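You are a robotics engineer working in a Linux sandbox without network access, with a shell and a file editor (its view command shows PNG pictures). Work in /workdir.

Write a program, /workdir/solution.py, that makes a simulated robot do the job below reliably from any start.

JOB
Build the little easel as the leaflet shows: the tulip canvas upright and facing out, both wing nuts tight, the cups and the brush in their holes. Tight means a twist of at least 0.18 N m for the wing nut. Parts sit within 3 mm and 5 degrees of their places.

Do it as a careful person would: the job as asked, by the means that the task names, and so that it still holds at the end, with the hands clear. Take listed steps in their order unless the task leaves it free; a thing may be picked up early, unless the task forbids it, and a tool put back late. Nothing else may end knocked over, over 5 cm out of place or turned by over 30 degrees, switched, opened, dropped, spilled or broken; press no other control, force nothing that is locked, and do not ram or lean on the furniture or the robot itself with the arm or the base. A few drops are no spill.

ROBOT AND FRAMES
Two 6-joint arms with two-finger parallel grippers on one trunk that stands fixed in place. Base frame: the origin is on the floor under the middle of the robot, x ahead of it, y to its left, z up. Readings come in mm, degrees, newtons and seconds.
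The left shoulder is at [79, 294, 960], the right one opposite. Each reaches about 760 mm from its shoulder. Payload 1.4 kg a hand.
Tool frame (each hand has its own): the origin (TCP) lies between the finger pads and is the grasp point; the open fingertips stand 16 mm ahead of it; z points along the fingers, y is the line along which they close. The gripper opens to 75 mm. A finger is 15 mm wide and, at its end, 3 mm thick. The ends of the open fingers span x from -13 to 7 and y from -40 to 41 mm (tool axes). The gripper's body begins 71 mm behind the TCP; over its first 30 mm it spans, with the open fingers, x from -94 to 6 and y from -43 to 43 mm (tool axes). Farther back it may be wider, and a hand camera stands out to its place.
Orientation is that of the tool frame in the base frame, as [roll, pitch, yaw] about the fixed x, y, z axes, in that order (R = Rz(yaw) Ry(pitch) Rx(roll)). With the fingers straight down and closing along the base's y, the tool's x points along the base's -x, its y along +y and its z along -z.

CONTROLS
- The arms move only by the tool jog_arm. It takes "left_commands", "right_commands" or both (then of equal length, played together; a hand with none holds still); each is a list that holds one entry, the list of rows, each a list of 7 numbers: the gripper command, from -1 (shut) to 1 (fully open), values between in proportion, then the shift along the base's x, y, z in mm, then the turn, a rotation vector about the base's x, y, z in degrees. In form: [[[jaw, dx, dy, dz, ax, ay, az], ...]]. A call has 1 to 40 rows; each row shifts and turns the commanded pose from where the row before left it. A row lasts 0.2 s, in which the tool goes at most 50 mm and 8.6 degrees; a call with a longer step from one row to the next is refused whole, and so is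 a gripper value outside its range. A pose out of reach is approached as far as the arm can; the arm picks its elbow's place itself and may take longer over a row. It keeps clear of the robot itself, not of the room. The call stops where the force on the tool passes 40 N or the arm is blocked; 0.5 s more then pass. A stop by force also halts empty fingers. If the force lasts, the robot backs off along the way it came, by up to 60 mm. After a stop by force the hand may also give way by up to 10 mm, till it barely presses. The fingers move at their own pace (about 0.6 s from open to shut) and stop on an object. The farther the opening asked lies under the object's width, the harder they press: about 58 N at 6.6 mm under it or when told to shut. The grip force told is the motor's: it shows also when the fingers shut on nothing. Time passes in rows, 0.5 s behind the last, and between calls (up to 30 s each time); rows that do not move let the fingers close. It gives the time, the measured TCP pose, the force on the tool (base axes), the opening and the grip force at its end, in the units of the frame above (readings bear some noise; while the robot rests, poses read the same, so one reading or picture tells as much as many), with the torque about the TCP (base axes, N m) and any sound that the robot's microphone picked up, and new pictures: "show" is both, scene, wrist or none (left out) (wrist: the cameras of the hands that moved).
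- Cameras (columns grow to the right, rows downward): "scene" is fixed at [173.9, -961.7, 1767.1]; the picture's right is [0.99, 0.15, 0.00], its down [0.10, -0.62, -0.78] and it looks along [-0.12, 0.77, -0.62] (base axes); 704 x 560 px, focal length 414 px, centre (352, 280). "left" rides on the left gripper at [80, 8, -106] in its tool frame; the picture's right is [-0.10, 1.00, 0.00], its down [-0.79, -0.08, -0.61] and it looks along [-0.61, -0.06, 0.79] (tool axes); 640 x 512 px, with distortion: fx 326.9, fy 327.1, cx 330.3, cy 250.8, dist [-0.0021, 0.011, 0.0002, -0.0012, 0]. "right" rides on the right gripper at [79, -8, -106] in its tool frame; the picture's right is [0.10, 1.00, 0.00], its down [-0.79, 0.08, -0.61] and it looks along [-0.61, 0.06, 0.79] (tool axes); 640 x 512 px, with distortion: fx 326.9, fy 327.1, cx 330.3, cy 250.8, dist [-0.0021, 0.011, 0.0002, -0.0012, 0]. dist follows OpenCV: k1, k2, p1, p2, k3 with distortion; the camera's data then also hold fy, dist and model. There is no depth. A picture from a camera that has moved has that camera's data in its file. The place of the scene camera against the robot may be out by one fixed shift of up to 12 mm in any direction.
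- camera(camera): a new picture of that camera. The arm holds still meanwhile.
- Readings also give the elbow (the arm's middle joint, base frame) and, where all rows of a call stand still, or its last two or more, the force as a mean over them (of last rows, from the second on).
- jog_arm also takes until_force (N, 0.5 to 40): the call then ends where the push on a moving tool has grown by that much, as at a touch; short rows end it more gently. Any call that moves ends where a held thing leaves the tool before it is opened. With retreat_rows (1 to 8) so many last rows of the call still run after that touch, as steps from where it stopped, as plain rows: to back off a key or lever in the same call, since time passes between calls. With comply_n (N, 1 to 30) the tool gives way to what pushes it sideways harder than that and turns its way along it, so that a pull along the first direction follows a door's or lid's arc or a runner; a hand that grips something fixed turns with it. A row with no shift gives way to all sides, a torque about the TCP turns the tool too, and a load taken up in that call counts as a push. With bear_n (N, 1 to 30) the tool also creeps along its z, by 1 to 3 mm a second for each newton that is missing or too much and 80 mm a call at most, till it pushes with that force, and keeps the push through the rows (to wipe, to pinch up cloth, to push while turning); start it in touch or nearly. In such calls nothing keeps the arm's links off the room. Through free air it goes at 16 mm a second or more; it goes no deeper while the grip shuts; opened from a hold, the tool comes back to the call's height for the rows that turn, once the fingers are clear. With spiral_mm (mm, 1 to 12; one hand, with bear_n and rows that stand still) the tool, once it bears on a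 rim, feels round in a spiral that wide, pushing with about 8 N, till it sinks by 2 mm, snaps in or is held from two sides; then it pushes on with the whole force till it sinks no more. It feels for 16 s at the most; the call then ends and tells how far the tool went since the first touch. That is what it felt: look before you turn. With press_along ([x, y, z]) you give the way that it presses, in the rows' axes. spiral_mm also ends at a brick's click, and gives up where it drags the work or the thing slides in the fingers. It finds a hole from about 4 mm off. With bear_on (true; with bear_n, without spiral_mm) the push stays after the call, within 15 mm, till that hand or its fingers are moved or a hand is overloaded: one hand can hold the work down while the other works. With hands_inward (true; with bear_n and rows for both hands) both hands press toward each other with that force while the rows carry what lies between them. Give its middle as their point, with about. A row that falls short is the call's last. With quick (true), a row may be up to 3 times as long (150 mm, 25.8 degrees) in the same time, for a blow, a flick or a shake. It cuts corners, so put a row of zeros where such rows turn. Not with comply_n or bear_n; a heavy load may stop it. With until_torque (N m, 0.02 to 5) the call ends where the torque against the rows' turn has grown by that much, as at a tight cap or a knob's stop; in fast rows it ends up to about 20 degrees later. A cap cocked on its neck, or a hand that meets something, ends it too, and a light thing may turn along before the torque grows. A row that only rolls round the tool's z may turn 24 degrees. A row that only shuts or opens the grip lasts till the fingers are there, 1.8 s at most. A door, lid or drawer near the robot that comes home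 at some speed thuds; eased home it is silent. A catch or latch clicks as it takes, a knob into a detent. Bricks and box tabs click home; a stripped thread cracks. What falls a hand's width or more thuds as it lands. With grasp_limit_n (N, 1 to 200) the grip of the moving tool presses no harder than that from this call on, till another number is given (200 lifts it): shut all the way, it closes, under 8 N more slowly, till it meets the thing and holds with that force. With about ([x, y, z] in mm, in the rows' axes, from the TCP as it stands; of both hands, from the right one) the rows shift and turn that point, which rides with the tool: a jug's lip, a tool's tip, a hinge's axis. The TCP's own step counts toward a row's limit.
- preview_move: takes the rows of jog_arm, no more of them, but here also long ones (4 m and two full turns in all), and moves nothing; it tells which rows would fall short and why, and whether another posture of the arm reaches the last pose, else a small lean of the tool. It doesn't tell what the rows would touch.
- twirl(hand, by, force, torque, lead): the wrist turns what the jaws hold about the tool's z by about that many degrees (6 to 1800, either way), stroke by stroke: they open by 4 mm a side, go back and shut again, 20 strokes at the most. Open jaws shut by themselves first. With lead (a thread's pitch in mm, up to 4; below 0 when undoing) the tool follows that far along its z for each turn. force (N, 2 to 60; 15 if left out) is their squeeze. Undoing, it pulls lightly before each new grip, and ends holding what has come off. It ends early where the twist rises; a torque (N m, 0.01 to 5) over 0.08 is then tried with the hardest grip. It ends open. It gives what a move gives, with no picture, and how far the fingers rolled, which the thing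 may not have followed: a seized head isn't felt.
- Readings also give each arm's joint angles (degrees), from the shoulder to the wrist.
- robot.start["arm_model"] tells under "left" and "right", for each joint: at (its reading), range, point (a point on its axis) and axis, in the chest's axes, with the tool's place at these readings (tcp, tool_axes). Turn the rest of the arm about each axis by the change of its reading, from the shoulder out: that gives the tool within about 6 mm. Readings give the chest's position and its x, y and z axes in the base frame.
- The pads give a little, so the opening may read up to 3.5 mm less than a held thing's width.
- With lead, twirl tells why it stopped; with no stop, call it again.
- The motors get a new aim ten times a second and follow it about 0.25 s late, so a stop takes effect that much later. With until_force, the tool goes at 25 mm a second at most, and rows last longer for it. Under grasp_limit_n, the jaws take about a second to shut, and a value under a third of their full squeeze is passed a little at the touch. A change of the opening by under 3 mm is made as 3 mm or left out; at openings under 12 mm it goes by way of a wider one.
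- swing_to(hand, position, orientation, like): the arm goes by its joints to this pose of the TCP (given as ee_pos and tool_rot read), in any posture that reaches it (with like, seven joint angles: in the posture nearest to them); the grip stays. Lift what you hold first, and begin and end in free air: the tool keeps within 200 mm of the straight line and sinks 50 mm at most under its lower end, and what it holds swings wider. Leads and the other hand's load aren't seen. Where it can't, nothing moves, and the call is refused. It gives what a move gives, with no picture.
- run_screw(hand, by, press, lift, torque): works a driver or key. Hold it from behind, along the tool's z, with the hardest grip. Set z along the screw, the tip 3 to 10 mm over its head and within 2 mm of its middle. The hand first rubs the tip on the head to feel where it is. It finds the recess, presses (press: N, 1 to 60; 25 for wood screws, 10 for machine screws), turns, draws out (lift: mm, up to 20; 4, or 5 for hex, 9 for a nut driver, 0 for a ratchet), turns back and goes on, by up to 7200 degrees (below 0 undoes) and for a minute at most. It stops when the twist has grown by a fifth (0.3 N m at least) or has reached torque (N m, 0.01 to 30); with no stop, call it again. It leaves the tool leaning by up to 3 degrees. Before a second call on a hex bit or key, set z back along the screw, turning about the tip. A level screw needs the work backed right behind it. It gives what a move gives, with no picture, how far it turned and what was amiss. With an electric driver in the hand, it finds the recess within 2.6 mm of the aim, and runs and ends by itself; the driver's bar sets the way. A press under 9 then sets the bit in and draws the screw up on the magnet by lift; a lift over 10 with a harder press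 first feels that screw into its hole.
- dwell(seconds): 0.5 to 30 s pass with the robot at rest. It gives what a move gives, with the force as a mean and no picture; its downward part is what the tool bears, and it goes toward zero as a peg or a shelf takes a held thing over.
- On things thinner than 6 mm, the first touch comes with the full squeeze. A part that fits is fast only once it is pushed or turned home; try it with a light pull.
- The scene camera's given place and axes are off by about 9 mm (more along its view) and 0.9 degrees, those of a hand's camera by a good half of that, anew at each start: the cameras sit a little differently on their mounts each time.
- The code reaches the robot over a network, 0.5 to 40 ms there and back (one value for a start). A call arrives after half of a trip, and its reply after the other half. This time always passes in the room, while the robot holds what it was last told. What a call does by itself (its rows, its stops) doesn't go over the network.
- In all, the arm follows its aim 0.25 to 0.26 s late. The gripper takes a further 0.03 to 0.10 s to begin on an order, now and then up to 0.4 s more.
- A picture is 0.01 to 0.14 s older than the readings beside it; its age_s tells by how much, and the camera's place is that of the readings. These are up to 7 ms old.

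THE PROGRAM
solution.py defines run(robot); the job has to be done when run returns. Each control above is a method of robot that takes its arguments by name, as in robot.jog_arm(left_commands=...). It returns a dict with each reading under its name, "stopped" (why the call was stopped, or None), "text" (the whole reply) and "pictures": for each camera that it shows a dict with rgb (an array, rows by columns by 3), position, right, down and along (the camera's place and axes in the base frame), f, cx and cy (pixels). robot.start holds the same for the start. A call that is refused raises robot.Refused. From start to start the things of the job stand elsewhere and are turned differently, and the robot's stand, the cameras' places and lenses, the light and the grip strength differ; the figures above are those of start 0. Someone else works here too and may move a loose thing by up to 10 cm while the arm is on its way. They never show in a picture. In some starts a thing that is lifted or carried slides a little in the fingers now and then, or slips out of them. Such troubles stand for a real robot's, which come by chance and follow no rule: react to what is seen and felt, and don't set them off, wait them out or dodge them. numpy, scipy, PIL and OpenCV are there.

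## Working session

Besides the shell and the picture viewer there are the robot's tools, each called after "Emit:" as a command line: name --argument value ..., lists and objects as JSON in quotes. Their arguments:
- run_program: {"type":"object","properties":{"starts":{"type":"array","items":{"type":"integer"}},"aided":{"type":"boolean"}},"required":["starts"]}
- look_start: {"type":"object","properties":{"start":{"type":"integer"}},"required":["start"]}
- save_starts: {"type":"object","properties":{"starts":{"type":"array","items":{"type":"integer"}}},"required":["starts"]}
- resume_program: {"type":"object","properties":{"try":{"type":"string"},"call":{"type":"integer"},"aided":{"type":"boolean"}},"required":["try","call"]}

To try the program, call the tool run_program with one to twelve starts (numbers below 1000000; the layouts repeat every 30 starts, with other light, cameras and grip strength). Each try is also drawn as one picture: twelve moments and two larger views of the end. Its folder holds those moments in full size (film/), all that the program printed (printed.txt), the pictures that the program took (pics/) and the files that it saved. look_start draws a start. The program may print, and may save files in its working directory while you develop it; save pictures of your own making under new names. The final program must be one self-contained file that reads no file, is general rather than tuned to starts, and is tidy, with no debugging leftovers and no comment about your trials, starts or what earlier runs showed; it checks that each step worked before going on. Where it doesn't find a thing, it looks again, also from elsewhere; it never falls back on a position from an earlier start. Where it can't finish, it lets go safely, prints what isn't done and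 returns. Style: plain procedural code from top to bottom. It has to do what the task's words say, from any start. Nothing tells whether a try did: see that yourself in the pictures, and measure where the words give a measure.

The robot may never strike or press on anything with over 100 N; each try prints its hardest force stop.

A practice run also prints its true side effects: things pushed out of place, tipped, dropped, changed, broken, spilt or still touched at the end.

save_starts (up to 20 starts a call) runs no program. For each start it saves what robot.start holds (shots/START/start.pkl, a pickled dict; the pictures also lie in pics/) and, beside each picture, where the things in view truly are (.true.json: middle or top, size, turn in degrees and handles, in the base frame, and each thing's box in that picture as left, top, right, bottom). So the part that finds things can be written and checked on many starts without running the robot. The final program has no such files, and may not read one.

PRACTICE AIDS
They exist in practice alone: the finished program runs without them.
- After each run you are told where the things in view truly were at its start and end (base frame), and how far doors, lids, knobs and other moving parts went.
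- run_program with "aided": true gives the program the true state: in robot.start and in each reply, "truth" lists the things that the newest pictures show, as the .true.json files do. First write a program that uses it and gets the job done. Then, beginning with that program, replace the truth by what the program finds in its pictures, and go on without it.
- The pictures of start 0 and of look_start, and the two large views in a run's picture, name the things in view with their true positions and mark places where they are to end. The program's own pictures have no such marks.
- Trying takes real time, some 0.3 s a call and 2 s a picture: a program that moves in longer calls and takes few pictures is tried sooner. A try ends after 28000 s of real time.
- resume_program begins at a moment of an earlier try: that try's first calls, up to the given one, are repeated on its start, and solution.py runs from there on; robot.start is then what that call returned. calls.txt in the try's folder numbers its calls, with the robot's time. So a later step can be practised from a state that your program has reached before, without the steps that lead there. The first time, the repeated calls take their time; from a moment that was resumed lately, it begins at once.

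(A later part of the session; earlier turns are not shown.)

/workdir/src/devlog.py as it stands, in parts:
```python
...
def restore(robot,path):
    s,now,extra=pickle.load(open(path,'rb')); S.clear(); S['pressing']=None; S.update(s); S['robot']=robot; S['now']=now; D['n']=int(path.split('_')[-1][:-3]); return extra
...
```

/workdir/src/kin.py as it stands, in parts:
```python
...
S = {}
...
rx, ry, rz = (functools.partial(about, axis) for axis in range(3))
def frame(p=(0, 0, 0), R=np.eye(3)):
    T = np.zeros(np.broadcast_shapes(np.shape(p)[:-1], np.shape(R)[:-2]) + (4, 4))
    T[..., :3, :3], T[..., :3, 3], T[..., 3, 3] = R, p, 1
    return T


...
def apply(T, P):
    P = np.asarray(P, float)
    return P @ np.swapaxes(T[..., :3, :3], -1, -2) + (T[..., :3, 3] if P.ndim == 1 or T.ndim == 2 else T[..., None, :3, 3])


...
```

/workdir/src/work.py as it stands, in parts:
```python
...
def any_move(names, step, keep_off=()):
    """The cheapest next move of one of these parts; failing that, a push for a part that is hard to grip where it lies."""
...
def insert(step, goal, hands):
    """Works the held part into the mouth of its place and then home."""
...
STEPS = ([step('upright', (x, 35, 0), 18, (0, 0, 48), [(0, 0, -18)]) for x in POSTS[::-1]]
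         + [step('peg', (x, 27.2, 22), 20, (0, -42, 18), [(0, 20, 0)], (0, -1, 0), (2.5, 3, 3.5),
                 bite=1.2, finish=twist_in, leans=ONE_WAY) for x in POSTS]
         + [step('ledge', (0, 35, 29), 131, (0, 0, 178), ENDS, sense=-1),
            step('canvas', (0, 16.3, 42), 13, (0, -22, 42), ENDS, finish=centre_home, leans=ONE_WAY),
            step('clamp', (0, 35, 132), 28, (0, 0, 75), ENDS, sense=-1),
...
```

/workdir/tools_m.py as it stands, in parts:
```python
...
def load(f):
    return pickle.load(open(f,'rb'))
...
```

```bash
cd /workdir && sed -n 420,760p src/work.py
```

```text
        travel(hand, frame(up) @ move['T'], width)
    if result['support'] < (0.7 if np.ptp(bounds(thing['model'])) > 60 else 0.55) - 0.15 * ('hunted' in thing):
        S['doubts'].add(name)
        raise Trouble('the ' + name + ' is not where it was')
    S['failed'].pop()
    before, slid = thing['pose'], gap(thing['pose'], result['pose'])
    thing['pose'] = nudged(before, slid[[0, 1, 5]])
    return shift(z=slid[2]) @ thing['pose'] @ inv(before) @ move['T']


def push(move):
    """Sets the shut fingers down behind the part and pushes it over the table."""
    hand, name, path, up = (move[key] for key in ('hand', 'name', 'path', 'up'))
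    T, thing, ahead = close_look(move, up, 0), S['things'][name], unit(path[-1] - path[-2])
    glide(hand, frame(up) @ T, width=0)
    settle(hand, T, (0, 0, 16), 1.2, tries=3, step=6)
    drive(hand, frame(path) @ T, ahead * KINDS[thing['kind']]['weight'] / 2, pace=(5, 3))
    log('pushed along', path[-1], gap(T, tool(hand)))
    S['doubts'].add(name)
    S['failed'].append(move)
    glide(hand, frame(-7 * ahead) @ S['goal'][hand], 4)
    thing['pose'] = move['motion'] @ thing['pose']
    retreat(hand, 30)


def grasp(move):
    """Takes hold of a part as planned, after a close look at it. Gives the way up from there."""
    hand, name, grip, askew = (move[key] for key in ('hand', 'name', 'grip', 'askew'))
    thing = S['things'][name]
    kind, up = KINDS[thing['kind']], way_up(thing['kind'], move['T'], askew)
    T = close_look(move, up, wide(thing['kind'], askew))
    S['failed'].append(move)
    glide(hand, frame(up * 0.6) @ T, width=wide(thing['kind'], askew))
    settle(hand, frame(6 * unit(up)) @ T, PAD[:3, 3], 1.2, tries=3)
    settle(hand, T, PAD[:3, 3], 0.8, tries=3)
    if grip['dip']:
        glide(hand, shift(z=-grip['dip']) @ T, 1.5)
    set_grip(hand, 0, 2, grasp_limit_n=kind.get('force', 200))
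    log('gripped', name, opening(hand), S['now'][hand + '_gripper_force'], off_by(hand, T, PAD[:3, 3]))
    if not grip['width'] - 4.5 < opening(hand) < (wide(thing['kind'], askew) - 4 if askew else grip['width'] + 2 + 3 * (name == 'base')):
        set_grip(hand, wide(thing['kind'], askew))
        S['doubts'].add(name)
        raise Trouble('the fingers missed the ' + name)
    S['failed'].pop()
    pose = inv(grip['pose'])
    slid = gap(pose @ frame(kind['middle']), inv(tool(hand)) @ T @ pose @ frame(kind['middle'])) * [1, 0, 1, 0, 1, 0]
    pose = frame(apply(pose, kind['middle']) + slid[:3], rot(slid[3:]) @ pose[:3, :3]) @ inv(frame(kind['middle']))
    S['held'] = dict(S['things'].pop(name), name=name, hand=hand, pose=pose, taken=pose, weight=kind['weight'],
                     width=min(opening(hand), grip['width'] - 2), source=thing['pose'])
    return up


def pick(move):
    hand, up = move['hand'], grasp(move)
    if move['askew']:
        relax(hand)
    load, lifts = load_of(hand), frame(np.array([[0.3], [0.5], [0.75], [1]]) * up) @ S['goal'][hand]
    free = room(apply(lifts, load[:, :3]), load[:, 3], scenery({})) > 4
    glide(hand, lifts[max(np.cumprod(free).sum() - 1, 0)], 8)
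    log('lifted', gap(S['goal'][hand], tool(hand)))


def let_go(hand):
    held, S['held'] = S['held'], None
    drive(hand, [S['goal'][hand]] * 3, width=min(opening(hand) + 10, 75))
    return held


def put_down(hand, pose):
    """Sets the held part down on the table at pose."""
    T = pose @ inv(S['held']['pose'])
    travel(hand, shift(z=HOVER) @ T)
    settle(hand, shift(z=6) @ T, PAD[:3, 3], 1.5, tries=2)
    glide(hand, shift(z=-1) @ T, 3)
    held = let_go(hand)
    S['things'][held['name']] = new_thing(held['kind'], pose)
    retreat(hand)


def easel_parts(step):
    """The model, in the base's frame, of what the step's part fits into, and how well its place is known.

    The uprights have play, so only the edges near the mouth count for what goes onto them.
    """
    model, mouths = built(S['done']), apply(frame(step['out'] * step['lead']) @ step['goal'], np.array(step['tips'], float))
    height = mouths[0, 2]
    if height <= 0:
        model = S['things']['base']['model']
    else:
        near = (norm(model['points'][:, None] - mouths).min(1) < 55) & (model['points'][:, 2] > 0.1)
        rods = [rod for rod in model['rods'] if norm(rod[0] - mouths).min() < 55]
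        model = dict(model, rods=rods, **{key: model[key][near] for key in ('points', 'tangents', 'ids')})
    play = 1.5 + height / 100
    return model, known_about(frame(mouths.mean(0)), (play, play, 1.0), (0.3, 0.3, 0.3 + play / 5))


def around(view):
    """What may hide the held part and what may hide its mate, placed in the view."""
    held, back = S['held'], inv(view['pose'])
    hand, W = back @ tool(held['hand']), back @ S['things']['base']['pose']
    others = [(thing['model'], back @ thing['pose']) for name, thing in S['things'].items()
              if name != 'base' and norm(thing['pose'][:2, 3] - S['things']['base']['pose'][:2, 3]) < 330]
    if view['hand'] != held['hand']:
        others.append((bulky(round(opening(held['hand'])), held['hand']), hand))
    return others + [(S['things']['base']['model'], W)], others + [(held['model'], hand @ held['pose'])]


def slop(C, point):
    """The spread, in a model's frame, that a fit has beyond its own reckoning: most along the line of sight."""
    line = (inv(C)[:3, 3] - point) * 0.008
    spread = np.diag(np.square([0.1] * 3 + [0.15] * 3))
    spread[:3, :3] += np.outer(line, line)
    return spread


def edge_info(view, model, C, others):
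    """What the model's edges would tell about its pose in the view; a sliver of it counts for little."""
    points, tangents, _ = contour(view, model, C, others)
    if len(points) < 8:
        return np.zeros((6, 6))
    J = slope(view, C, points, image_edges(view, C, points, tangents)[1])
    return J.T @ J / 4 * min(len(points) / 50, 1) ** 8


def watch(step, goal):
    """Takes the free hand to a new place from which its camera best sees the held part meet its place."""
    held, W = S['held'], S['things']['base']['pose']
    hand, mate, easel_known = OTHER[held['hand']], *easel_parts(step)
    tips = np.array(step['tips'], float)
    point = apply(W @ frame(step['out'] * step['lead']) @ goal, tips.mean(0))
    boxes = obstacles(hand)
    for T in (way_in(step, goal, 0), way_in(step, goal, step['lead'])):
        boxes += arm_boxes(held['hand'], solve_arm(held['hand'], T)[0], 75, load_of(held['hand']), 20)
    options = np.concatenate([lookouts(hand, point, distance, boxes)[:25] for distance in (200, 250, 310)])
    part = tool(held['hand']) @ held['pose']
    own = unit((inv(part) @ camera_pose(held['hand'], angles(held['hand'])))[:3, 3] - tips.mean(0))
    known = np.diag(1 / np.square([2.0] * 6))
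    known[:3, :3] += (np.eye(3) - np.outer(own, own)) / 0.6 ** 2
    across = np.diag([1, 0.1, 0.1] if step['kind'] == 'canvas' else 1 - 0.8 * np.abs(step['out']))
    doubts = []
    for T in options:
        view = dict(S['blank'][hand], pose=T @ S['mount'][hand])
        for_part, for_mate = around(view)
        C, E, X = inv(view['pose']) @ part, inv(view['pose']) @ W, adjoint(inv(part) @ W)
        spread = X @ np.linalg.inv(edge_info(view, mate, E, for_mate) + easel_known) @ X.T + slop(C, tips.mean(0))
        info = edge_info(view, held['model'], C, for_part)
        spread = np.linalg.inv(known + np.linalg.solve(np.eye(6) + info @ spread, info))
        at_tips = [across @ goal[:3, :3] @ adjoint(frame(-tip))[:3] for tip in tips]
        doubts.append(np.sqrt(max(np.trace(A @ spread @ A.T) for A in at_tips)) + 0.5 * np.exp(-norm(gap(tool(hand), T)[:3]) / 70))
    for k in np.argsort(doubts)[:4]:
        try:
            travel(hand, options[k], 75)
            log('watch', len(options), np.sort(doubts)[[0, len(doubts) // 2]], options[k][:3, 3])
            return [hand]
        except Trouble:
            continue
    return []


def see_base(view, reach=5):
    """Fits the base to the view, near where it was last seen."""
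    base = S['things']['base']
    prior, others = inv(view['pose']) @ base['pose'], in_front(view, 'base')
    start = best_shift(view, base['model'], prior, reach, others)
    result = fit(view, base['model'], start, [6, 6, 1.5, 0.3, 0.3, 2], others, (4, 2.5, 1.5, 1, 0.8), prior)
    result['pose'] = view['pose'] @ result['C']
    log_fit(view, 'base', base['model'], result, others, gap(base['pose'], result['pose']))
    return result


def follow_base(views, reach=5):
    """Notes where the base has been pushed to, if it has. True if it was seen."""
    base = S['things']['base']
    good = [r for r in (see_base(view, reach) for view in views) if r['support'] > 0.65 and r['count'] > 70]
    if good:
        moved = np.average([gap(base['pose'], r['pose'])[[0, 1, 5]] for r in good], 0, [r['count'] ** 2 for r in good])
        if norm(moved[:2]) > 2.5 or abs(moved[2]) > 0.6:
            log('easel moved', moved)
            base['pose'] = nudged(base['pose'], moved)
    return len(good) > 0


def see_mate(view, step, others):
    """Fits the part of the easel that the step's part goes into."""
    mate, known = easel_parts(step)
    prior = inv(view['pose']) @ S['things']['base']['pose']
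    starts = (prior, best_shift(view, mate, prior, 9, others))
    result = max((fit(view, mate, start, known, others, (3, 2, 1.5, 1, 0.8), prior) for start in starts), key=lambda r: r['support'])
    log_fit(view, 'mate', mate, result, others, untwist(inv(prior) @ result['C']))
    return result


def known_about(T, shifts, turns):
    """A prior in a model's frame, from spreads along and about the axes of a frame T in it."""
    back = adjoint(inv(T))
    return back.T @ np.diag(1 / np.square([*shifts, *turns])) @ back


def evidence(result, prior, hold, spread, least=0):
    """What a fit's edges alone tell about the change from its prior, given a further spread: a weight and a pull."""
    damp = np.linalg.inv(np.eye(6) + result['info'] @ spread) * (result['support'] > 0.45 and result['count'] > least)
    return damp @ result['info'], damp @ (result['info'] + hold) @ untwist(inv(prior) @ result['C'])


def see_held(view, others):
    """Fits the held part in its own hand's view, and follows it if it has slid between the pads."""
    held = S['held']
    to_camera = inv(view['pose']) @ tool(held['hand'])
    prior, pads = to_camera @ held['taken'], inv(held['taken']) @ PAD
    hold = known_about(pads, (1, 0.25, 1), (0.4, 0.7, 0.4))
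    result = fit(view, held['model'], prior, hold, others, (2.5, 1.5, 1, 0.8))
    if result['support'] < (0.5 if result['count'] < 80 else 0.75):
        loose = known_about(pads, (4, 0.4, 4), (0.7, 6, 0.7))
        starts = [prior @ pads @ shift(x, 0, z) @ ry(turn) @ inv(pads) for x, z, turn in SLIDES]
        best = max((fit(view, held['model'], start, loose, others, prior=prior) for start in starts), key=lambda r: r['support'])
        if best['support'] > max(result['support'] + 0.15, 0.65):
            log('slid in the hand', result['support'], best['support'], untwist(inv(prior @ pads) @ best['C'] @ pads))
            prior, hold = best['C'], hold / 4
            held.update(taken=inv(to_camera) @ prior, slid=True)
            result = fit(view, held['model'], prior, hold, others, (1.5, 1, 0.8))
    log_fit(view, 'held ' + held['name'], held['model'], result, others, untwist(inv(prior @ pads) @ result['C'] @ pads))
    return result['support'], hold, *evidence(result, prior, hold, slop(prior, pads[:3, 3]))


SLIDES = [(0, 0, 0), (0, 0, 4), (4, 0, 0), (-4, 0, 0), (0, 0, 6), (0, 0, -6), (0, 0, 13), (0, 0, -13)]


def line_up(step, hands):
    """Measures how the held part stands to its place in the easel, with the cameras of these hands, its own first.

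    Two small errors are weighed, both in the part's frame: of the hand against the easel, and of the part in the hand.
    True if the part was seen in the hand.
    """
    held, views = S['held'], [look(hand) for hand in hands]
    seen = follow_base(views)
    W, tip = S['things']['base']['pose'], np.mean(step['tips'], 0)
    known = easel_parts(step)[1]
    support, hold, weight, own_pull = see_held(views[0], around(views[0])[0])
    X = inv(W) @ tool(held['hand']) @ held['taken']
    total, pull, both = np.zeros((12, 12)), np.concatenate([np.zeros(6), own_pull]), np.hstack([np.eye(6)] * 2)
    total[:6, :6], total[6:, 6:] = known_about(inv(held['taken']), (2.5, 2.5, 2.5), (0.5, 0.5, 0.5)), hold + weight
    for view in views:
        for_part, for_mate = around(view)
        prior = inv(view['pose']) @ W
        mate = see_mate(view, step, for_mate)
        seen |= mate['support'] > 0.4
        if view is views[0]:
            weight, more = evidence(mate, prior, known, slop(prior, apply(X, tip)))
            total[:6, :6] += adjoint(X).T @ weight @ adjoint(X)
            pull[:6] -= adjoint(X).T @ more
        elif mate['support'] > 0.45:
            so_far, A = both @ np.linalg.solve(total, pull), adjoint(inv(X))
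            spread = A @ np.linalg.inv(mate['info'] + known) @ A.T + slop(mate['C'] @ X, tip)
            hold = np.linalg.inv(both @ np.linalg.solve(total, both.T) + spread) / 2
            prior = mate['C'] @ X @ twist(so_far)
            starts = (prior, mate['C'] @ inv(W) @ tool(held['hand']) @ held['pose'])
            part = max((fit(view, held['model'], start, hold, for_part, (3, 2, 1.5, 1, 0.8), prior) for start in starts),
                       key=lambda r: r['support'])
            log_fit(view, held['name'], held['model'], part, for_part, untwist(inv(prior) @ part['C']))
            if 'slid' in held and part['support'] < 0.58:
                raise Trouble('the ' + held['name'] + ' has slid in the fingers')
            weight, more = evidence(part, prior, hold, spread, 27)
            total += both.T @ weight @ both
            pull += both.T @ (more + weight @ so_far)
    if not seen:
        S['doubts'].add('base')
        raise Trouble('the easel is not where it was')
    change = np.linalg.solve(total, pull)
    log('line_up', change, np.sqrt(np.diag(both @ np.linalg.solve(total, both.T))))
    held['pose'] = held['taken'] @ twist(both @ change)
    return support > 0.5


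def ramp(keys):
    """Rows between key rows; the first number of a key tells how many rows lead to it."""
    keys = np.array(keys, float)
    return np.concatenate([keys[:1, 1:]] + [np.linspace(a[1:], b[1:], int(b[0]) + 1)[1:] for a, b in zip(keys, keys[1:])])


def leaning(step, goal, signs):
    """The tool's poses, forces and bearing points that work a part in: it lands leaning, so that one edge dips into the
    hole, slides till that edge meets the hole's wall, and is then set straight."""
    held, W = S['held'], S['things']['base']['pose']
    out = W[:3, :3] @ step['out']
    u, v = signs[0] * W[:3, 0], signs[1] * np.cross(out, W[:3, 0])
    mouth = frame(out * step['lead']) @ W @ goal @ inv(held['pose'])
    tips = apply(held['pose'], np.array(step['tips'], float))
    first = tips[(apply(mouth, tips) @ u).argmax()]
    lean, swing = (5.0, 0.0) if len(tips) == 1 else (3.0, 1.3)
    # rows, lean to u and to v, swing of the far tip, slide along u and v, height, force along u and v, press, way to the middle
    k = ramp([(0, lean, 5, -swing, -2.2, -2.2, 5, 0, 0, 0, 0), (4, lean, 5, -swing, -2.2, -2.2, -1.5, 0, 0, 0, 0),
              (2, lean, 5, -swing, -2.2, -2.2, -1.5, 0, 0, 1, 0), (6, lean, 5, -swing, 1.2, 1.2, -1.5, 0.7, 0.7, 1, 0),
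              (2, lean, 5, -swing, 1.2, 1.2, -3, 0.7, 0.7, 1.2, 0), (5, 0, 5, -swing, 0, 1.2, -4, 0, 0.7, 1.2, 1),
              (5, 0, 5, swing, 0, 1.2, -4, 0, 0.7, 1.2, 1), (5, 0, 0, 0, 0, 0, -5, 0, 0, 1.5, 1),
              (2, 0.7, 0, 0, 0, 0, -5, 0, 0, 1.8, 1), (2, -0.7, -1, 0, 0, 0, -5, 0, 0, 1.8, 1), (2, 0, 0, 0, 0, 0, -5, 0, 0, 1.8, 1)])
    k[:, 5] = np.maximum(k[:, 5], -0.9 / stiffness(held['hand'], mouth, first, out))
    u2, v2, pivot = step['sense'] * u, step['sense'] * v, apply(mouth, first)
    turns = rot(k[:, :3] @ [np.cross(out, u), np.cross(out, v), np.cross(v2, u)])
    poses = frame(pivot + k[:, 3:6] @ [u2, v2, out], turns) @ frame(-pivot) @ mouth
    return poses, k[:, 6:9] @ [u2, v2, -out], first + k[:, 9:] * (tips.mean(0) - first)


def height_of(step, goal):
    """How far the held part's tips still are from home, the farthest of them."""
    held, W = S['held'], S['things']['base']['pose']
    tips = np.array(step['tips'], float)
    return ((apply(inv(W) @ tool(held['hand']) @ held['pose'], tips) - apply(goal, tips)) @ step['out']).max()


def way_in(step, goal, height):
    """The tool's pose with the held part so high over its home."""
    return S['things']['base']['pose'] @ frame(step['out'] * height) @ goal @ inv(S['held']['pose'])


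def turned(T, point, turns):
    """The tool's pose turned about one of its points by each of the rotation vectors."""
    return frame(apply(T, point), rot(turns)) @ frame(-apply(T, point)) @ T


def relax(hand):
    """Takes the strain off a hand that is held fast."""
    for _ in range(2):
        drive(hand, [tool(hand)] * 2)


def press_home(step, goal, hands):
    """Pushes the entered part home, harder and with a wiggle where it sticks. True if it got there."""
    held, W = S['held'], S['things']['base']['pose']
    hand, out, tip = held['hand'], W[:3, :3] @ step['out'], apply(held['pose'], np.mean(step['tips'], 0))
    S['goal'][hand] = way_in(step, goal, max(min(height_of(step, goal), step['lead'] - 5), 0))
    glide(hand, way_in(step, goal, -1), 6, push=-out * step['force'][0] / 2, point=tip)
    log('home?', height_of(step, goal), off_by(hand, way_in(step, goal, 0), tip))
    T = way_in(step, goal, 0)
    wiggle = np.array([(1, 0), (0, 1), (-1, 0), (0, -1), (0, 0), (0, 0)]) @ [W[:3, 0], np.cross(out, W[:3, 0])] * 0.8
    for force in step['force']:
        drive(hand, turned(T, tip, wiggle), -out * force, tip, (6, 2))
        log('pushed', force, height_of(step, goal), off_by(hand, T, tip), gap(T, tool(hand))[3:], S['now'][hand + '_force'])
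        if height_of(step, goal) < 0.8:
            break
    drive(hand, [way_in(step, goal, min(height_of(step, goal), 0))] * 2, -out / 2, tip, (6, 2))
    log('eased', height_of(step, goal), off_by(hand, T, tip))
```

```bash
cd /workdir && sed -n 760,1100p src/work.py
```

```text
    log('eased', height_of(step, goal), off_by(hand, T, tip))
    return height_of(step, goal) < 3


def centre_home(step, goal, hands):
    """Stands the canvas down in the middle of the groove, along which it can slide."""
    held, along = S['held'], S['things']['base']['pose'][:3, 0]
    hand, lead = held['hand'], 0.0
    for attempt in range(6):
        S['goal'][hand], T = tool(hand), frame(along * lead) @ way_in(step, goal, 0)
        settle(hand, shift(z=4) @ T, held['pose'][:3, 3], 1.0, tries=2)
        drive(hand, shift(z=np.array([2, 0, -1, -1, -1])) @ T, -np.array([0, 0, 0, 1, 2])[:, None] * UP, held['pose'][:3, 3])
        line_up(step, hands)
        aside = off_by(hand, way_in(step, goal, 0), held['pose'][:3, 3]) @ along
        log('aside', aside, height_of(step, goal))
        if abs(aside) < 1.0:
            break
        lead -= aside / 2
    return height_of(step, goal) < 3


def caught(step, goal, hands):
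    """True if the nut is seen to have sunk far enough onto its stud for the thread to hold it."""
    line_up(step, hands)
    log('caught?', height_of(step, goal))
    return height_of(step, goal) < step['lead'] - 2.6


def drop_home(step, goal, hands):
    """Lowers the washer till the fingertips are just over the crossbar. True if it is seen to be on the stud."""
    held = S['held']
    S['goal'][held['hand']] = way_in(step, goal, height_of(step, goal))
    glide(held['hand'], way_in(step, goal, 4), 2)
    seen = line_up(step, hands)
    off = off_by(held['hand'], way_in(step, goal, 0), held['pose'][:3, 3])
    log('home?', seen, off, (tool(held['hand']) @ held['pose'])[2, 2])
    return seen and norm(off[:2]) < 8 and off[2] < 8.8


def twist_in(step, goal, hands):
    """Twists the entered peg on, under a push that the loose base can bear. True if it is far enough in to stay."""
    held = S['held']
    hand, out, tip = held['hand'], S['things']['base']['pose'][:3, :3] @ step['out'], apply(held['pose'], step['tips'][0])
    for force in step['force']:
        k = ramp([(0, 0, force / 2), (2, 0, force)] + [(3, 8, force), (3, -8, force)] * 4 + [(3, 0, force)])
        drive(hand, turned(way_in(step, goal, max(height_of(step, goal) - 2, 0)), tip, k[:, :1] * out), -k[:, 1:] * out, tip)
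        drive(hand, [way_in(step, goal, height_of(step, goal))] * 3)
        line_up(step, hands)
        depth = step['lead'] - height_of(step, goal)
        log('twisted', force, depth, off_by(hand, way_in(step, goal, 0), tip))
        if not 1.5 < depth < 6:
            break
    return depth > 4.8


def enter(step, goal, signs):
    """Leans the held part into the mouth of its place, and follows it a little if it gives way."""
    hand, (poses, forces, points) = S['held']['hand'], leaning(step, goal, signs)
    settle(hand, poses[0], points[0], 1.0, S['things']['base']['pose'][:3, :3] @ step['out'], 3)
    if not drive(hand, poses[1:], forces[1:], points[1:]):
        raise Trouble('the ' + hand + ' arm was stopped at the easel')
    for _ in range(2):
        if 1 < step['lead'] - height_of(step, goal) < step['bite']:
            log('probe', height_of(step, goal) - step['lead'])
            drive(hand, [way_in(step, goal, height_of(step, goal) - 1.5)] * 2, forces[-1], points[-1])


def insert(step, goal, hands):
    """Works the held part into the mouth of its place and then home."""
    held, lead = S['held'], step['lead']
    hand, out = held['hand'], S['things']['base']['pose'][:3, :3] @ step['out']
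    strokes = np.array([leaning(step, goal, signs)[0][[0, 6, 14, 24]] for signs in step['leans']])
    q, slack = solve_arm(hand, strokes)
    free = clearance(hand, q.reshape(-1, 6), opening(hand), obstacles(hand)).reshape(slack.shape)
    ease = np.minimum(slack.min(1), 6) + np.minimum(free.min(1), 3) * 2
    order = [int(k) for k in np.argsort(-ease) if ease[k] > min(ease.max() - 2, 4)]
    log('leans', slack.min(1), free.min(1), order)
    for attempt in range(12):
        settle(hand, way_in(step, goal, lead + 6), apply(held['pose'], np.mean(step['tips'], 0)), 1.5, out, 2)
        if attempt % 4 == 3:
            hands[1:] = watch(step, goal) or hands[1:]
        line_up(step, hands)
        if height_of(step, goal) > lead - step['bite']:
            enter(step, goal, step['leans'][order[attempt % len(order)]])
        log('entered?', attempt, height_of(step, goal) - lead)
        if height_of(step, goal) < lead - step['bite'] and step['finish'](step, goal, hands):
            return
        drive(hand, [tool(hand)] * 2)
    raise Trouble('the ' + held['name'] + ' did not go in')


def bring(step, goal):
    """Takes the held part to just before its place, and the other hand to where it can watch. Gives the hands that see it."""
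    hand = S['held']['hand']
    travel(hand, S['things']['base']['pose'] @ frame(step['hover']) @ goal @ inv(S['held']['pose']))
    hands = [hand] + watch(step, goal)
    line_up(step, hands)
    return hands


# ---------------------------------------------------------------- checking a fitted part, and pinching a peg home

def see_fitted(view, name, step):
    """How the part that was let go sits in the easel, or None if the view doesn't show it there; and the easel's pose."""
    thing = S['things'][name]
    follow_base([view])
    thing['pose'] = S['things']['base']['pose'] @ thing['seat']
    mate, slide = see_mate(view, step, in_front(view, 'base')), 4 * (step['kind'] == 'peg')
    prior, others = mate['C'] @ thing['seat'], in_front(view, name)
    hold = firmness(thing['seat'], 1.2 + slide * np.abs(step['out']), (1.5, 1.5, 1.5))
    starts = [mate['C'] @ frame(step['out'] * way * slide) @ thing['seat'] for way in {0, -1, 1, -2, -3, 2} if slide or way == 0]
    part = max((fit(view, thing['model'], start, hold, others, (3, 2, 1.5, 1, 0.8)) for start in starts), key=lambda r: r['support'])
    seat, line = inv(mate['C']) @ part['C'], unit(apply(inv(mate['C']), (0, 0, 0)) - thing['seat'][:3, 3])
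    off = gap(thing['seat'], seat)[:3] * (1 - np.abs(step['out']) * (slide > 0))
    log_fit(view, 'placed ' + name, thing['model'], part, others, gap(step['goal'], seat))
    log('placed', name, view['hand'], mate['support'], part['count'], part['support'], gap(step['goal'], seat)[:3], norm(off - line * (off @ line)))
    there = part['support'] > 0.56 and part['count'] > 20 and norm(off - line * (off @ line)) < 3
    return seat if there else None, view['pose'] @ mate['C']


def is_there(name, step):
    """True if a hand's camera shows the part in its place, from where the hands are or from another side."""
    hands = [S['things'][name]['by'], OTHER[S['things'][name]['by']]] * 3
    for turn in range(step['kind'] == 'canvas', 6):
        if see_fitted(look(hands[turn]) if turn < 2 else look_at(hands[turn], name, 160 + 20 * turn), name, step)[0] is not None:
            return True
    return False


PINCH = np.array([-3.0, 0.0, 7.0])


def pinch_costs(hand, step, things, least=2):
    """The least cost of setting the fingers before a peg and behind its upright, first straight and then askew.

    Gives that cost and, in the base's frame, the tool's two poses; the hand comes from the upright's outer side.
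    """
    outward = 90 - 90 * np.sign(step['goal'][0, 3])
    flip, pitch, roll, askew = np.array([(180 * (pitch > 0), pitch, roll, askew) for pitch in (-46, -50, -55, -60, 60, 63)
                                         for roll in (0, -4, 4) for askew in (-33, 33)]).T
    poses = np.array([step['goal'] @ shift(y=-4) @ rx(roll) @ rz(outward + flip + turn) @ ry(-pitch) @ frame(R=DOWN) @ frame(-PINCH)
                      for turn in np.outer([0, 1, 1 / 3, 2 / 3], askew)])
    stations = np.concatenate([poses, shift(y=-8) @ poses[:1], shift(y=-8) @ poses[:1] @ shift(z=-30), poses[1:] @ shift(z=-30)])
    cost = effort(hand, things['base']['pose'] @ stations, 75, scenery(things), least) + np.abs(roll) / 4 + (pitch > 0)
    return cost.min(), poses[:2, cost.argmin()]


def pinch(hand, end, width):
    """Shuts the fingers bit by bit from that opening on, while the tool goes to end, and opens them again."""
    poses = np.concatenate([[S['goal'][hand]] * 3, between(S['goal'][hand], end, 10), [end] * 4])
    S['goal'][hand] = end
    send(hand, forward(hand, beyond(hand, solve_arm(hand, poses)[0])), ramp([(0, width + 8), (3, width), (10, 29), (3, 25)])[:, 0], grasp_limit_n=200)
    log('pinched', opening(hand), S['now'][hand + '_gripper_force'], gap(end, tool(hand)))
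    set_grip(hand, 68)


def pinch_home(name, step):
    """Squeezes the entered peg into its upright. True once it is seen to be home.

    The straight pinch ends when the peg's tip comes out behind and meets the finger; the askew one leaves room for the tip,
    and a last straight one sets the peg square again.
    """
    costs, poses = both_hands(pinch_costs, step, S['things'])
    log('pinch', costs)
    if np.isinf(costs.min()):
        raise Trouble('there is no room to press the ' + name + ' home')
    hand, (straight, askew) = list(SIDE)[costs.argmin()], poses[costs.argmin()]
    park(OTHER[hand])
    travel(hand, S['things']['base']['pose'] @ shift(y=-6) @ straight @ shift(z=-30), 75)
    for attempt in range(5):
        seat, W = see_fitted(look(hand), name, step)
        log_truth(name)
        if seat is not None:
            S['things'][name]['seat'] = seat
        proud = (S['things'][name]['seat'] - step['goal'])[:3, 3] @ step['out']
        if seat is not None and proud < 1.5 + 0.3 * attempt or seat is None and attempt > 0:
            break
        if proud > 6:
            settle(hand, W @ shift(y=1 - proud / 2) @ straight, PINCH, 1.5, tries=2, width=75)
            pinch(hand, W @ shift(y=-1) @ straight, 38 + proud)
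        glide(hand, W @ straight)
        settle(hand, W @ shift(y=-1) @ askew, PINCH, 1.5, tries=2)
        pinch(hand, W @ askew, 44)
        glide(hand, W @ shift(y=2) @ straight)
        pinch(hand, S['goal'][hand], 46)
        glide(hand, W @ straight @ shift(z=-30), width=75)
    return seat is not None and proud < 2.7


# ---------------------------------------------------------------- tightening a wing nut

def wrench_costs(hand, step, things, least=2, ends=np.arange(0, 360, 15), span=90):
    """The least cost of turning a nut on its stud by span degrees, so that the grip ends at one of these yaws; that grip and yaw."""
    W, G = things['base']['pose'], grip_poses('nut')
    stations = np.array([shift(z=z) @ rz(turn) for z in (3, 9) for turn in np.linspace(-8, span + 6, 5)] + [shift(z=35) @ rz(span)])
    T = frame(apply(W, step['goal'][:3, 3])) @ rz(ends)[:, None] @ stations[:, None, None] @ G
    others = boxes_of(block(-22, 22, -22, 22, 0, 24), W @ shift(-2 * step['goal'][0, 3]) @ step['goal'])
    cost = effort(hand, T.reshape(len(T), -1, 4, 4), 46, scenery(things) + others, least).reshape(T.shape[1:3])
    cost += own_costs('nut') + distrust(hand, T[0])
    turn, grip = np.unravel_index(cost.argmin(), cost.shape)
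    return cost.min(), G[grip], ends[turn]


def reach_nut(name, step, ends, span):
    """Takes the hand that can best turn the nut so to just over it. Gives that hand, its grip and the yaw to end at, or None."""
    costs, grips, ends = both_hands(wrench_costs, step, without(name), 2, ends, span)
    log('wrench', costs, ends)
    if np.isinf(costs.min()):
        return None
    hand, grip, end = list(SIDE)[costs.argmin()], grips[costs.argmin()], ends[costs.argmin()]
    at = S['things']['base']['pose'] @ S['things'][name]['seat']
    S['failed'].append(dict(hand=hand, T=frame(at[:3, 3]) @ rz(end - 8) @ grip))
    park(OTHER[hand])
    travel(hand, frame(at[:3, 3] + 25 * UP) @ rz(end + span) @ grip, 46)
    return hand, grip, end


def note_nut(name, pose):
    S['things'][name].update(pose=pose, seat=inv(S['things']['base']['pose']) @ pose)


def see_nut(hand, name, sure=0.62):
    """Notes where the nut stands and how it is turned; other turns are tried unless the fit is sure. True if it is there."""
    view, pose = look(hand), S['things']['base']['pose'] @ S['things'][name]['seat']
    prior = inv(view['pose']) @ pose
    best = fit(view, NUT, best_shift(view, NUT, prior, 6), [2, 2, 1, 0.5, 0.5, 1.5], (), (3, 2, 1.5, 1, 0.8), prior)
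    if best['support'] < sure:
        starts = [best_shift(view, NUT, prior @ rz(turn), 12) for turn in range(0, 180, 12)]
        other = max((fit(view, NUT, start, [3, 3, 1, 0.5, 0.5, 5]) for start in starts), key=lambda r: r['support'])
        best = other if other['support'] > best['support'] + 0.04 else best
    seen = view['pose'] @ best['C']
    log_fit(view, 'nut', NUT, best, (), gap(pose, seen))
    note_nut(name, frame(seen[:3, 3]) @ rz(yaw_of(seen)) if best['support'] > 0.55 else pose)
    return best['support'] > 0.55


def grip_nut(hand, name, grip, yaw):
    """Shuts the fingers on the nut with the grip at that yaw. Gives the nut's place."""
    at = frame(S['things'][name]['pose'][:3, 3])
    settle(hand, at @ rz(yaw) @ grip, inv(grip)[:3, 3], 1.2, tries=2)
    set_grip(hand, 0, 2, grasp_limit_n=200)
    return at


def free_nut(hand, name, grip, start, then=()):
    """Opens the fingers and goes on through the poses then. Notes how far they have turned the nut since that yaw."""
    thing, turn = S['things'][name], wrap(start - yaw_of(tool(hand) @ inv(grip)))
    note_nut(name, thing['pose'] @ rz(-turn))
    thing['turned'] = thing.get('turned', 0) + turn
    S['failed'] = S['failed'] if turn < 20 else []
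    drive(hand, [tool(hand)] * 3 + list(then), pace=(30, 8), width=46)


def twist_on(hand):
    """The clockwise torque (N m) of the fingers, from how far the soft joints trail their command."""
    q = angles(hand)
    J = leverage(hand, q, PAD[:3, 3]) / STIFFNESS[:, None]
    usual = np.diag(np.square(0.25 / np.array([5, 5, 5, 0.08, 0.08, 2])))
    return -np.linalg.solve(J.T @ J + usual, J.T @ (joints(hand, S['aim'][hand])[0] - q))[5]


def run_down(name, step):
    """Gives the nut quarter turns, held by its hub and by its wing tips in turn, till it bites. False if it isn't on the stud."""
    plan, misses = reach_nut(name, step, np.arange(0, 360, 15), 90), 0
    if plan is None:
        raise Trouble('there is no room to turn the ' + name)
    hand, grip, end = plan
    for stroke in range(32):
        seen = see_nut(hand, name)
        start = min(end + 12 + (yaw_of(S['things'][name]['pose']) - end - 12) % 90, end + 96)
        at = grip_nut(hand, name, grip, start)
        misses = misses + 1 if opening(hand) < 9 else 0
        free = misses or drive(hand, at @ rz(np.linspace(start, end, 13)[1:]) @ grip, pace=(30, 8), until_torque=0.15)
        yaw = end + wrap(yaw_of(tool(hand) @ inv(grip)) - end)
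        log('stroke', start - end, yaw - end, opening(hand), twist_on(hand))
        if misses > 2 or not misses and (not free or yaw > end + 1.3):
            break
        free_nut(hand, name, grip, start, at @ rz(np.linspace(yaw, end + 90, 13)) @ grip)
    relax(hand)
    free_nut(hand, name, grip, start)
    retreat(hand, 25)
    return see_nut(hand, name, 1) or seen or not misses


def tighten(name, step):
    """Turns the nut on bit by bit, by its wing tips or else by its hub. True once it takes about twice the twist asked for."""
    before = yaw_of(S['things'][name]['pose'])
    for across, span, width in ((94, 30, 26), (0, 60, 9)):
        plan = reach_nut(name, step, before + across - span - np.array([0, 180]), span)
        if plan:
            break
    else:
        return False
    hand, grip, end = plan
    see_nut(hand, name)
    start = end + span + np.clip(wrap(yaw_of(S['things'][name]['pose']) - before, 180), -6, 6)
    at, twists, tight = grip_nut(hand, name, grip, start), [0, 0, 0], False
    for yaw in np.arange(start - 3, end - 7, -3):
        if tight or opening(hand) < width or not drive(hand, [at @ rz(yaw) @ grip] * 3):
            break
        twists.append(twist_on(hand))
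        log('tighten', start - yaw, opening(hand), twists[-1], S['now'][hand + '_ft_torque'][2])
        tight = (twists[-1] > 0.42 or min(twists[-4:]) > 0.32) and S['now'][hand + '_ft_torque'][2] > 0.2
    relax(hand)
    free_nut(hand, name, grip, start)
    retreat(hand, 25)
    see_nut(hand, name, 1)
    return tight


def screw_down(name, step):
    """Runs the nut down and tightens it. False if it isn't on the stud."""
    for attempt in range(9):
        if attempt % 3 == 0 and not run_down(name, step):
            return False
        if tighten(name, step) and S['things'][name]['turned'] > 1200:
            log('screwed', S['things'][name]['turned'])
            return True
    raise Trouble('the ' + name + ' could not be tightened')


# ---------------------------------------------------------------- the leaflet's steps

def step(kind, place, lead, hover, tips=((0, 0, 0),), out=UP, force=(2.5, 5, 10), sense=1, bite=3.2, finish=press_home,
         leans=((1, 1), (1, -1), (-1, -1), (-1, 1))):
    return dict(kind=kind, goal=shift(*place), lead=lead, hover=np.array(hover, float), tips=tips, out=np.array(out, float),
                force=force, sense=sense, bite=bite, finish=finish, leans=leans)


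ENDS = [(x, 0, 0) for x in POSTS]
ONE_WAY = ((1, -1), (-1, -1))
STEPS = ([step('upright', (x, 35, 0), 18, (0, 0, 48), [(0, 0, -18)]) for x in POSTS[::-1]]
         + [step('peg', (x, 27.2, 22), 20, (0, -42, 18), [(0, 20, 0)], (0, -1, 0), (2.5, 3, 3.5),
                 bite=1.2, finish=twist_in, leans=ONE_WAY) for x in POSTS]
         + [step('ledge', (0, 35, 29), 131, (0, 0, 178), ENDS, sense=-1),
            step('canvas', (0, 16.3, 42), 13, (0, -22, 42), ENDS, finish=centre_home, leans=ONE_WAY),
            step('clamp', (0, 35, 132), 28, (0, 0, 75), ENDS, sense=-1),
            step('crossbar', (0, 35, 160), 23, (0, 0, 48), ENDS, sense=-1)]
         + [step('washer', (x, 35, 172), 11, (0, 0, 36), sense=-1, bite=2.8, finish=drop_home) for x in POSTS]
         + [step('nut', (x, 35, 174), 9, (0, 0, 34), sense=-1, bite=0.8, finish=caught) for x in POSTS]
         + [step('cup', (x, -50, -20), 20, (0, 0, 48)) for x in (-45, 45)] + [step('brush', (103, -48, -20), 20, (0, 0, 48))])
```

```bash
cd /workdir && export OMP_NUM_THREADS=1 && cat > tmp/c2.py <<'E'
import sys; sys.path.insert(0,'/workdir')
import dev, solution as s, numpy as np, time, pickle
d='runs/045_start120'
s.restore(None,d+'/state_955.pk'); S=s.S
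s.log=lambda *a: None
S['things'].pop('cup 2'); t=pickle.load(open('tmp/tipped.pk','rb'))
print(S['done'], s.STEPS[S['done']]['kind'], list(S['things']), t['kind'], t['pose'][:3,3].round())
for yaw in (0,45,90,135,180,225,270,315):
    c=s.apply(t['pose'],(0,0,21))
    S['things']['cup 2']=dict(t,pose=s.frame(c)@s.rz(yaw)@s.frame(-c)@t['pose'])
    S['failed']=[]
    t0=time.time(); m=s.any_move(['cup 2'],s.STEPS[-2])
    print(yaw,m['name'],m['hand'],round(m['cost'],1),m['askew'],[k for k in m if k in('spot','goal','motion')],m['spot'][:3,2].round(2) if 'spot' in m else '',m['spot'][:3,3].round() if 'spot' in m else '',m['T'][:3,2].round(2),round(time.time()-t0,1))
E
timeout 500 python tmp/c2.py; cat src/parts.py
```

```text
12 cup ['leaflet', 'rack', 'brush', 'stand', 'cup 1', 'base'] tipped cup [613.  52. 756.]
0 cup 2 left 10.6 16 ['spot'] [ 0. -0.  1.] [322. 298. 740.] [ 0.2  -0.64 -0.74] 4.7
45 cup 2 left 5.1 0.0 ['spot'] [ 0. -0.  1.] [356. 294. 740.] [ 0.54 -0.51 -0.67] 4.4
90 cup 2 left 12.1 -25 ['spot'] [ 0. -0.  1.] [322. 298. 740.] [ 0.61 -0.27 -0.74] 4.3
135 cup 2 left 11.1 0.0 ['motion']   [ 0.44 -0.5  -0.75] 44.6
180 cup 2 left 16.4 16 ['spot'] [ 0.48 -0.88  0.  ] [434. 532. 756.] [ 0.2  -0.64 -0.74] 4.4
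225 cup 2 left 11.2 0.0 ['spot'] [-0.24  0.97  0.  ] [522. 411. 756.] [ 0.44 -0.43 -0.79] 4.2
270 cup 2 left 16.3 -25 ['spot'] [-0.24  0.97  0.  ] [522. 411. 756.] [ 0.46 -0.2  -0.87] 4.6
315 cup 2 left 11.1 0.0 ['motion']   [ 0.44 -0.5  -0.75] 46.0
LEAFLET = shape(8, outline([(-210, 0, 1), (210, 0, 1), (210, 167, 265), (-210, 167, 265)]),
                *[{'solids': [solid([(x, y, z) for x in (-210, 210) for z in (low, low + 33) for y in (0.63 * z + 1, 193)])]}
                  for low in range(0, 264, 33)])


def grips(spots, yaws, pitches, width, lying=np.eye(4), best=0, dip=0):
    """Ways to hold a part: the tool's pose in the part's frame, the width held and a cost.

    A spot is (x, y, height of the lowest fingertip corner, cost); with a pitch over 0 the hand leans to its camera's side.
    Before they shut, the fingers go down by a further dip, where they may touch what the part lies on.
    """
    found = []
    for (x, y, z, cost), yaw, pitch in itertools.product(spots, yaws, pitches):
        p = np.radians(pitch)
        z = z + 6 * np.cos(p) + max(7 * np.sin(p), -3.5 * np.sin(p))
        pose = inv(lying) @ shift(x, y, z) @ rz(yaw) @ ry(-pitch) @ frame(R=DOWN) @ inv(PAD)
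        found.append({'pose': pose, 'width': width, 'dip': dip, 'cost': cost + ((pitch - best) / 45) ** 2})
    return found


def spins(turn, step, about_point=(0, 0, 0)):
    return frame(about_point) @ turn(np.arange(0, 360, step)) @ inv(frame(about_point))


PAD = shift(-1.5, 0, 10)
PITCHES = (-32, -24, -16, -8, 0, 10, 20, 30, 38, 45, 51)
LYING = shift(z=7.8) @ ry(90)
ONLY = np.eye(4)[None]

# For each kind of part: its model, how it rests on the table, the turns that leave it the same, and the ways to hold it.
KINDS = {
    'base': dict(model=BASE, colour='wood', levels=(5, 24), weight=1.5, middle=(0, -50, -5), rest=shift(z=26), same=ONLY,
                 grips=grips([(0, -50, -10, 0)], (90, -90), PITCHES[1:], 58.5, best=15)),
    'upright': dict(model=UPRIGHT, colour='wood', levels=(3, 12), weight=0.33, middle=(0, 0, 70), rest=LYING, same=spins(rz, 180),
                    grips=grips([(z, 0, 2.5, abs(z - 70) / 80) for z in (45, 70, 95)], (0, 180), PITCHES + (42, 48), 15.6, LYING)),
    'peg': dict(model=PEG, colour='dark', levels=(4, 10), weight=0.03, middle=(0, -9, 0), rest=shift(z=7), same=spins(ry, 90),
                grips=grips([(0, -13, -4.8, 0)], (90, -90), PITCHES + (48,), 13.8)),
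    'ledge': dict(model=LEDGE, colour='wood', levels=(3, 24), weight=1.3, middle=(0, -10, 12), rest=shift(), same=ONLY,
                  grips=grips([(x, -10.3, 9, abs(x) / 60) for x in (-78, -72, -35, 0, 35, 72, 78)], (0, 180), PITCHES + (48,), 50.8)),
    'canvas': dict(model=CANVAS, colour='paper', levels=(40, 75, 88), weight=0.6, middle=(0, 0, 45), rest=shift(), same=ONLY,
                   askew=(3, 6, 8, 10), grips=grips([(x, 0, 68, abs(x) / 40) for x in (-60, -45, -30, -20, -10, 0, 10, 20, 30, 45, 60)],
                                                    (0, 180), PITCHES + (60, 70), 12)),
    'clamp': dict(model=CLAMP, colour='dark', levels=(2, 10), weight=0.62, middle=(0, -15, 6), rest=shift(), same=ONLY,
                  grips=grips([(x, -14.6, 2.5, abs(x) / 30) for x in (-25, -12, 0, 12, 25)], (0, 180), PITCHES, 56)),
    'crossbar': dict(model=CROSSBAR, colour='wood', levels=(2, 10), weight=0.25, middle=(0, 0, 6), rest=shift(), same=spins(rz, 180),
                     grips=grips([(x, 0, 2.5, abs(x) / 30) for x in (-25, -12, 0, 12, 25)], (0,), PITCHES, 22)),
    'washer': dict(model=WASHER, askew=(), colour='steel', levels=(1,), weight=0.04, force=20, middle=(0, 0, 1), rest=shift(),
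                   same=spins(rz, 10), grips=grips([(0, 0, -3, 0)], (0,), (-16, -8, 0), 20, best=8, dip=1.5)
                   + grips([(1, 0, -4.5, 0)], (0,), (10, 20, 30, 38), 20, best=8, dip=1.5) + grips([(2, 0, 3, 4)], (0,), (5, 12, 20), 20, dip=5)),
    'nut': dict(model=NUT, colour='brass', levels=(4, 9), weight=0.15, middle=(0, 0, 7), rest=shift(), same=spins(rz, 180),
                grips=grips([(0, 0, 1.5, 0)], (0,), PITCHES[:6], 13.8, best=25) + grips([(1.2, 0, 1.5, 0)], (0,), PITCHES[6:], 13.8, best=25)),
    'cup': dict(model=CUP, askew=(), colour='blue', levels=(5, 38), weight=0.15, force=12, middle=(0, 0, 20), rest=shift(), same=spins(rz, 15),
                grips=grips([(0, 0, 25, 0)], (0,), PITCHES, 33, best=15)),
    'brush': dict(model=BRUSH, askew=(), colour='red', levels=(4,), weight=0.06, middle=(0, 0, 65), rest=shift(z=4.8) @ ry(90),
                  same=spins(rz, 15), grips=grips([(0, 0, 55, 0)], (0,), PITCHES, 9.6, best=30)),
    'rack': dict(model=RACK, colour='wood', levels=(1, 7), rest=shift()),
    'stand': dict(model=joined((STAND, np.eye(4)), (CANVAS, shift(z=5))), sign=block(-50, 50, -21, -7, 0, 18), colour='wood',
                  levels=(3, 15), rest=shift()),
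    'leaflet': dict(model=LEAFLET, colour='paper', levels=(0,), rest=shift()),
}
KINDS['tipped cup'] = dict(KINDS['cup'], askew=(8, 16, 25), levels=(10, 22), rest=shift(z=16.5) @ ry(90),
                           grips=grips([(26, 0, 7, 0)], (0, 180), PITCHES + (42, 48), 33, shift(z=16.5) @ ry(90)))
```

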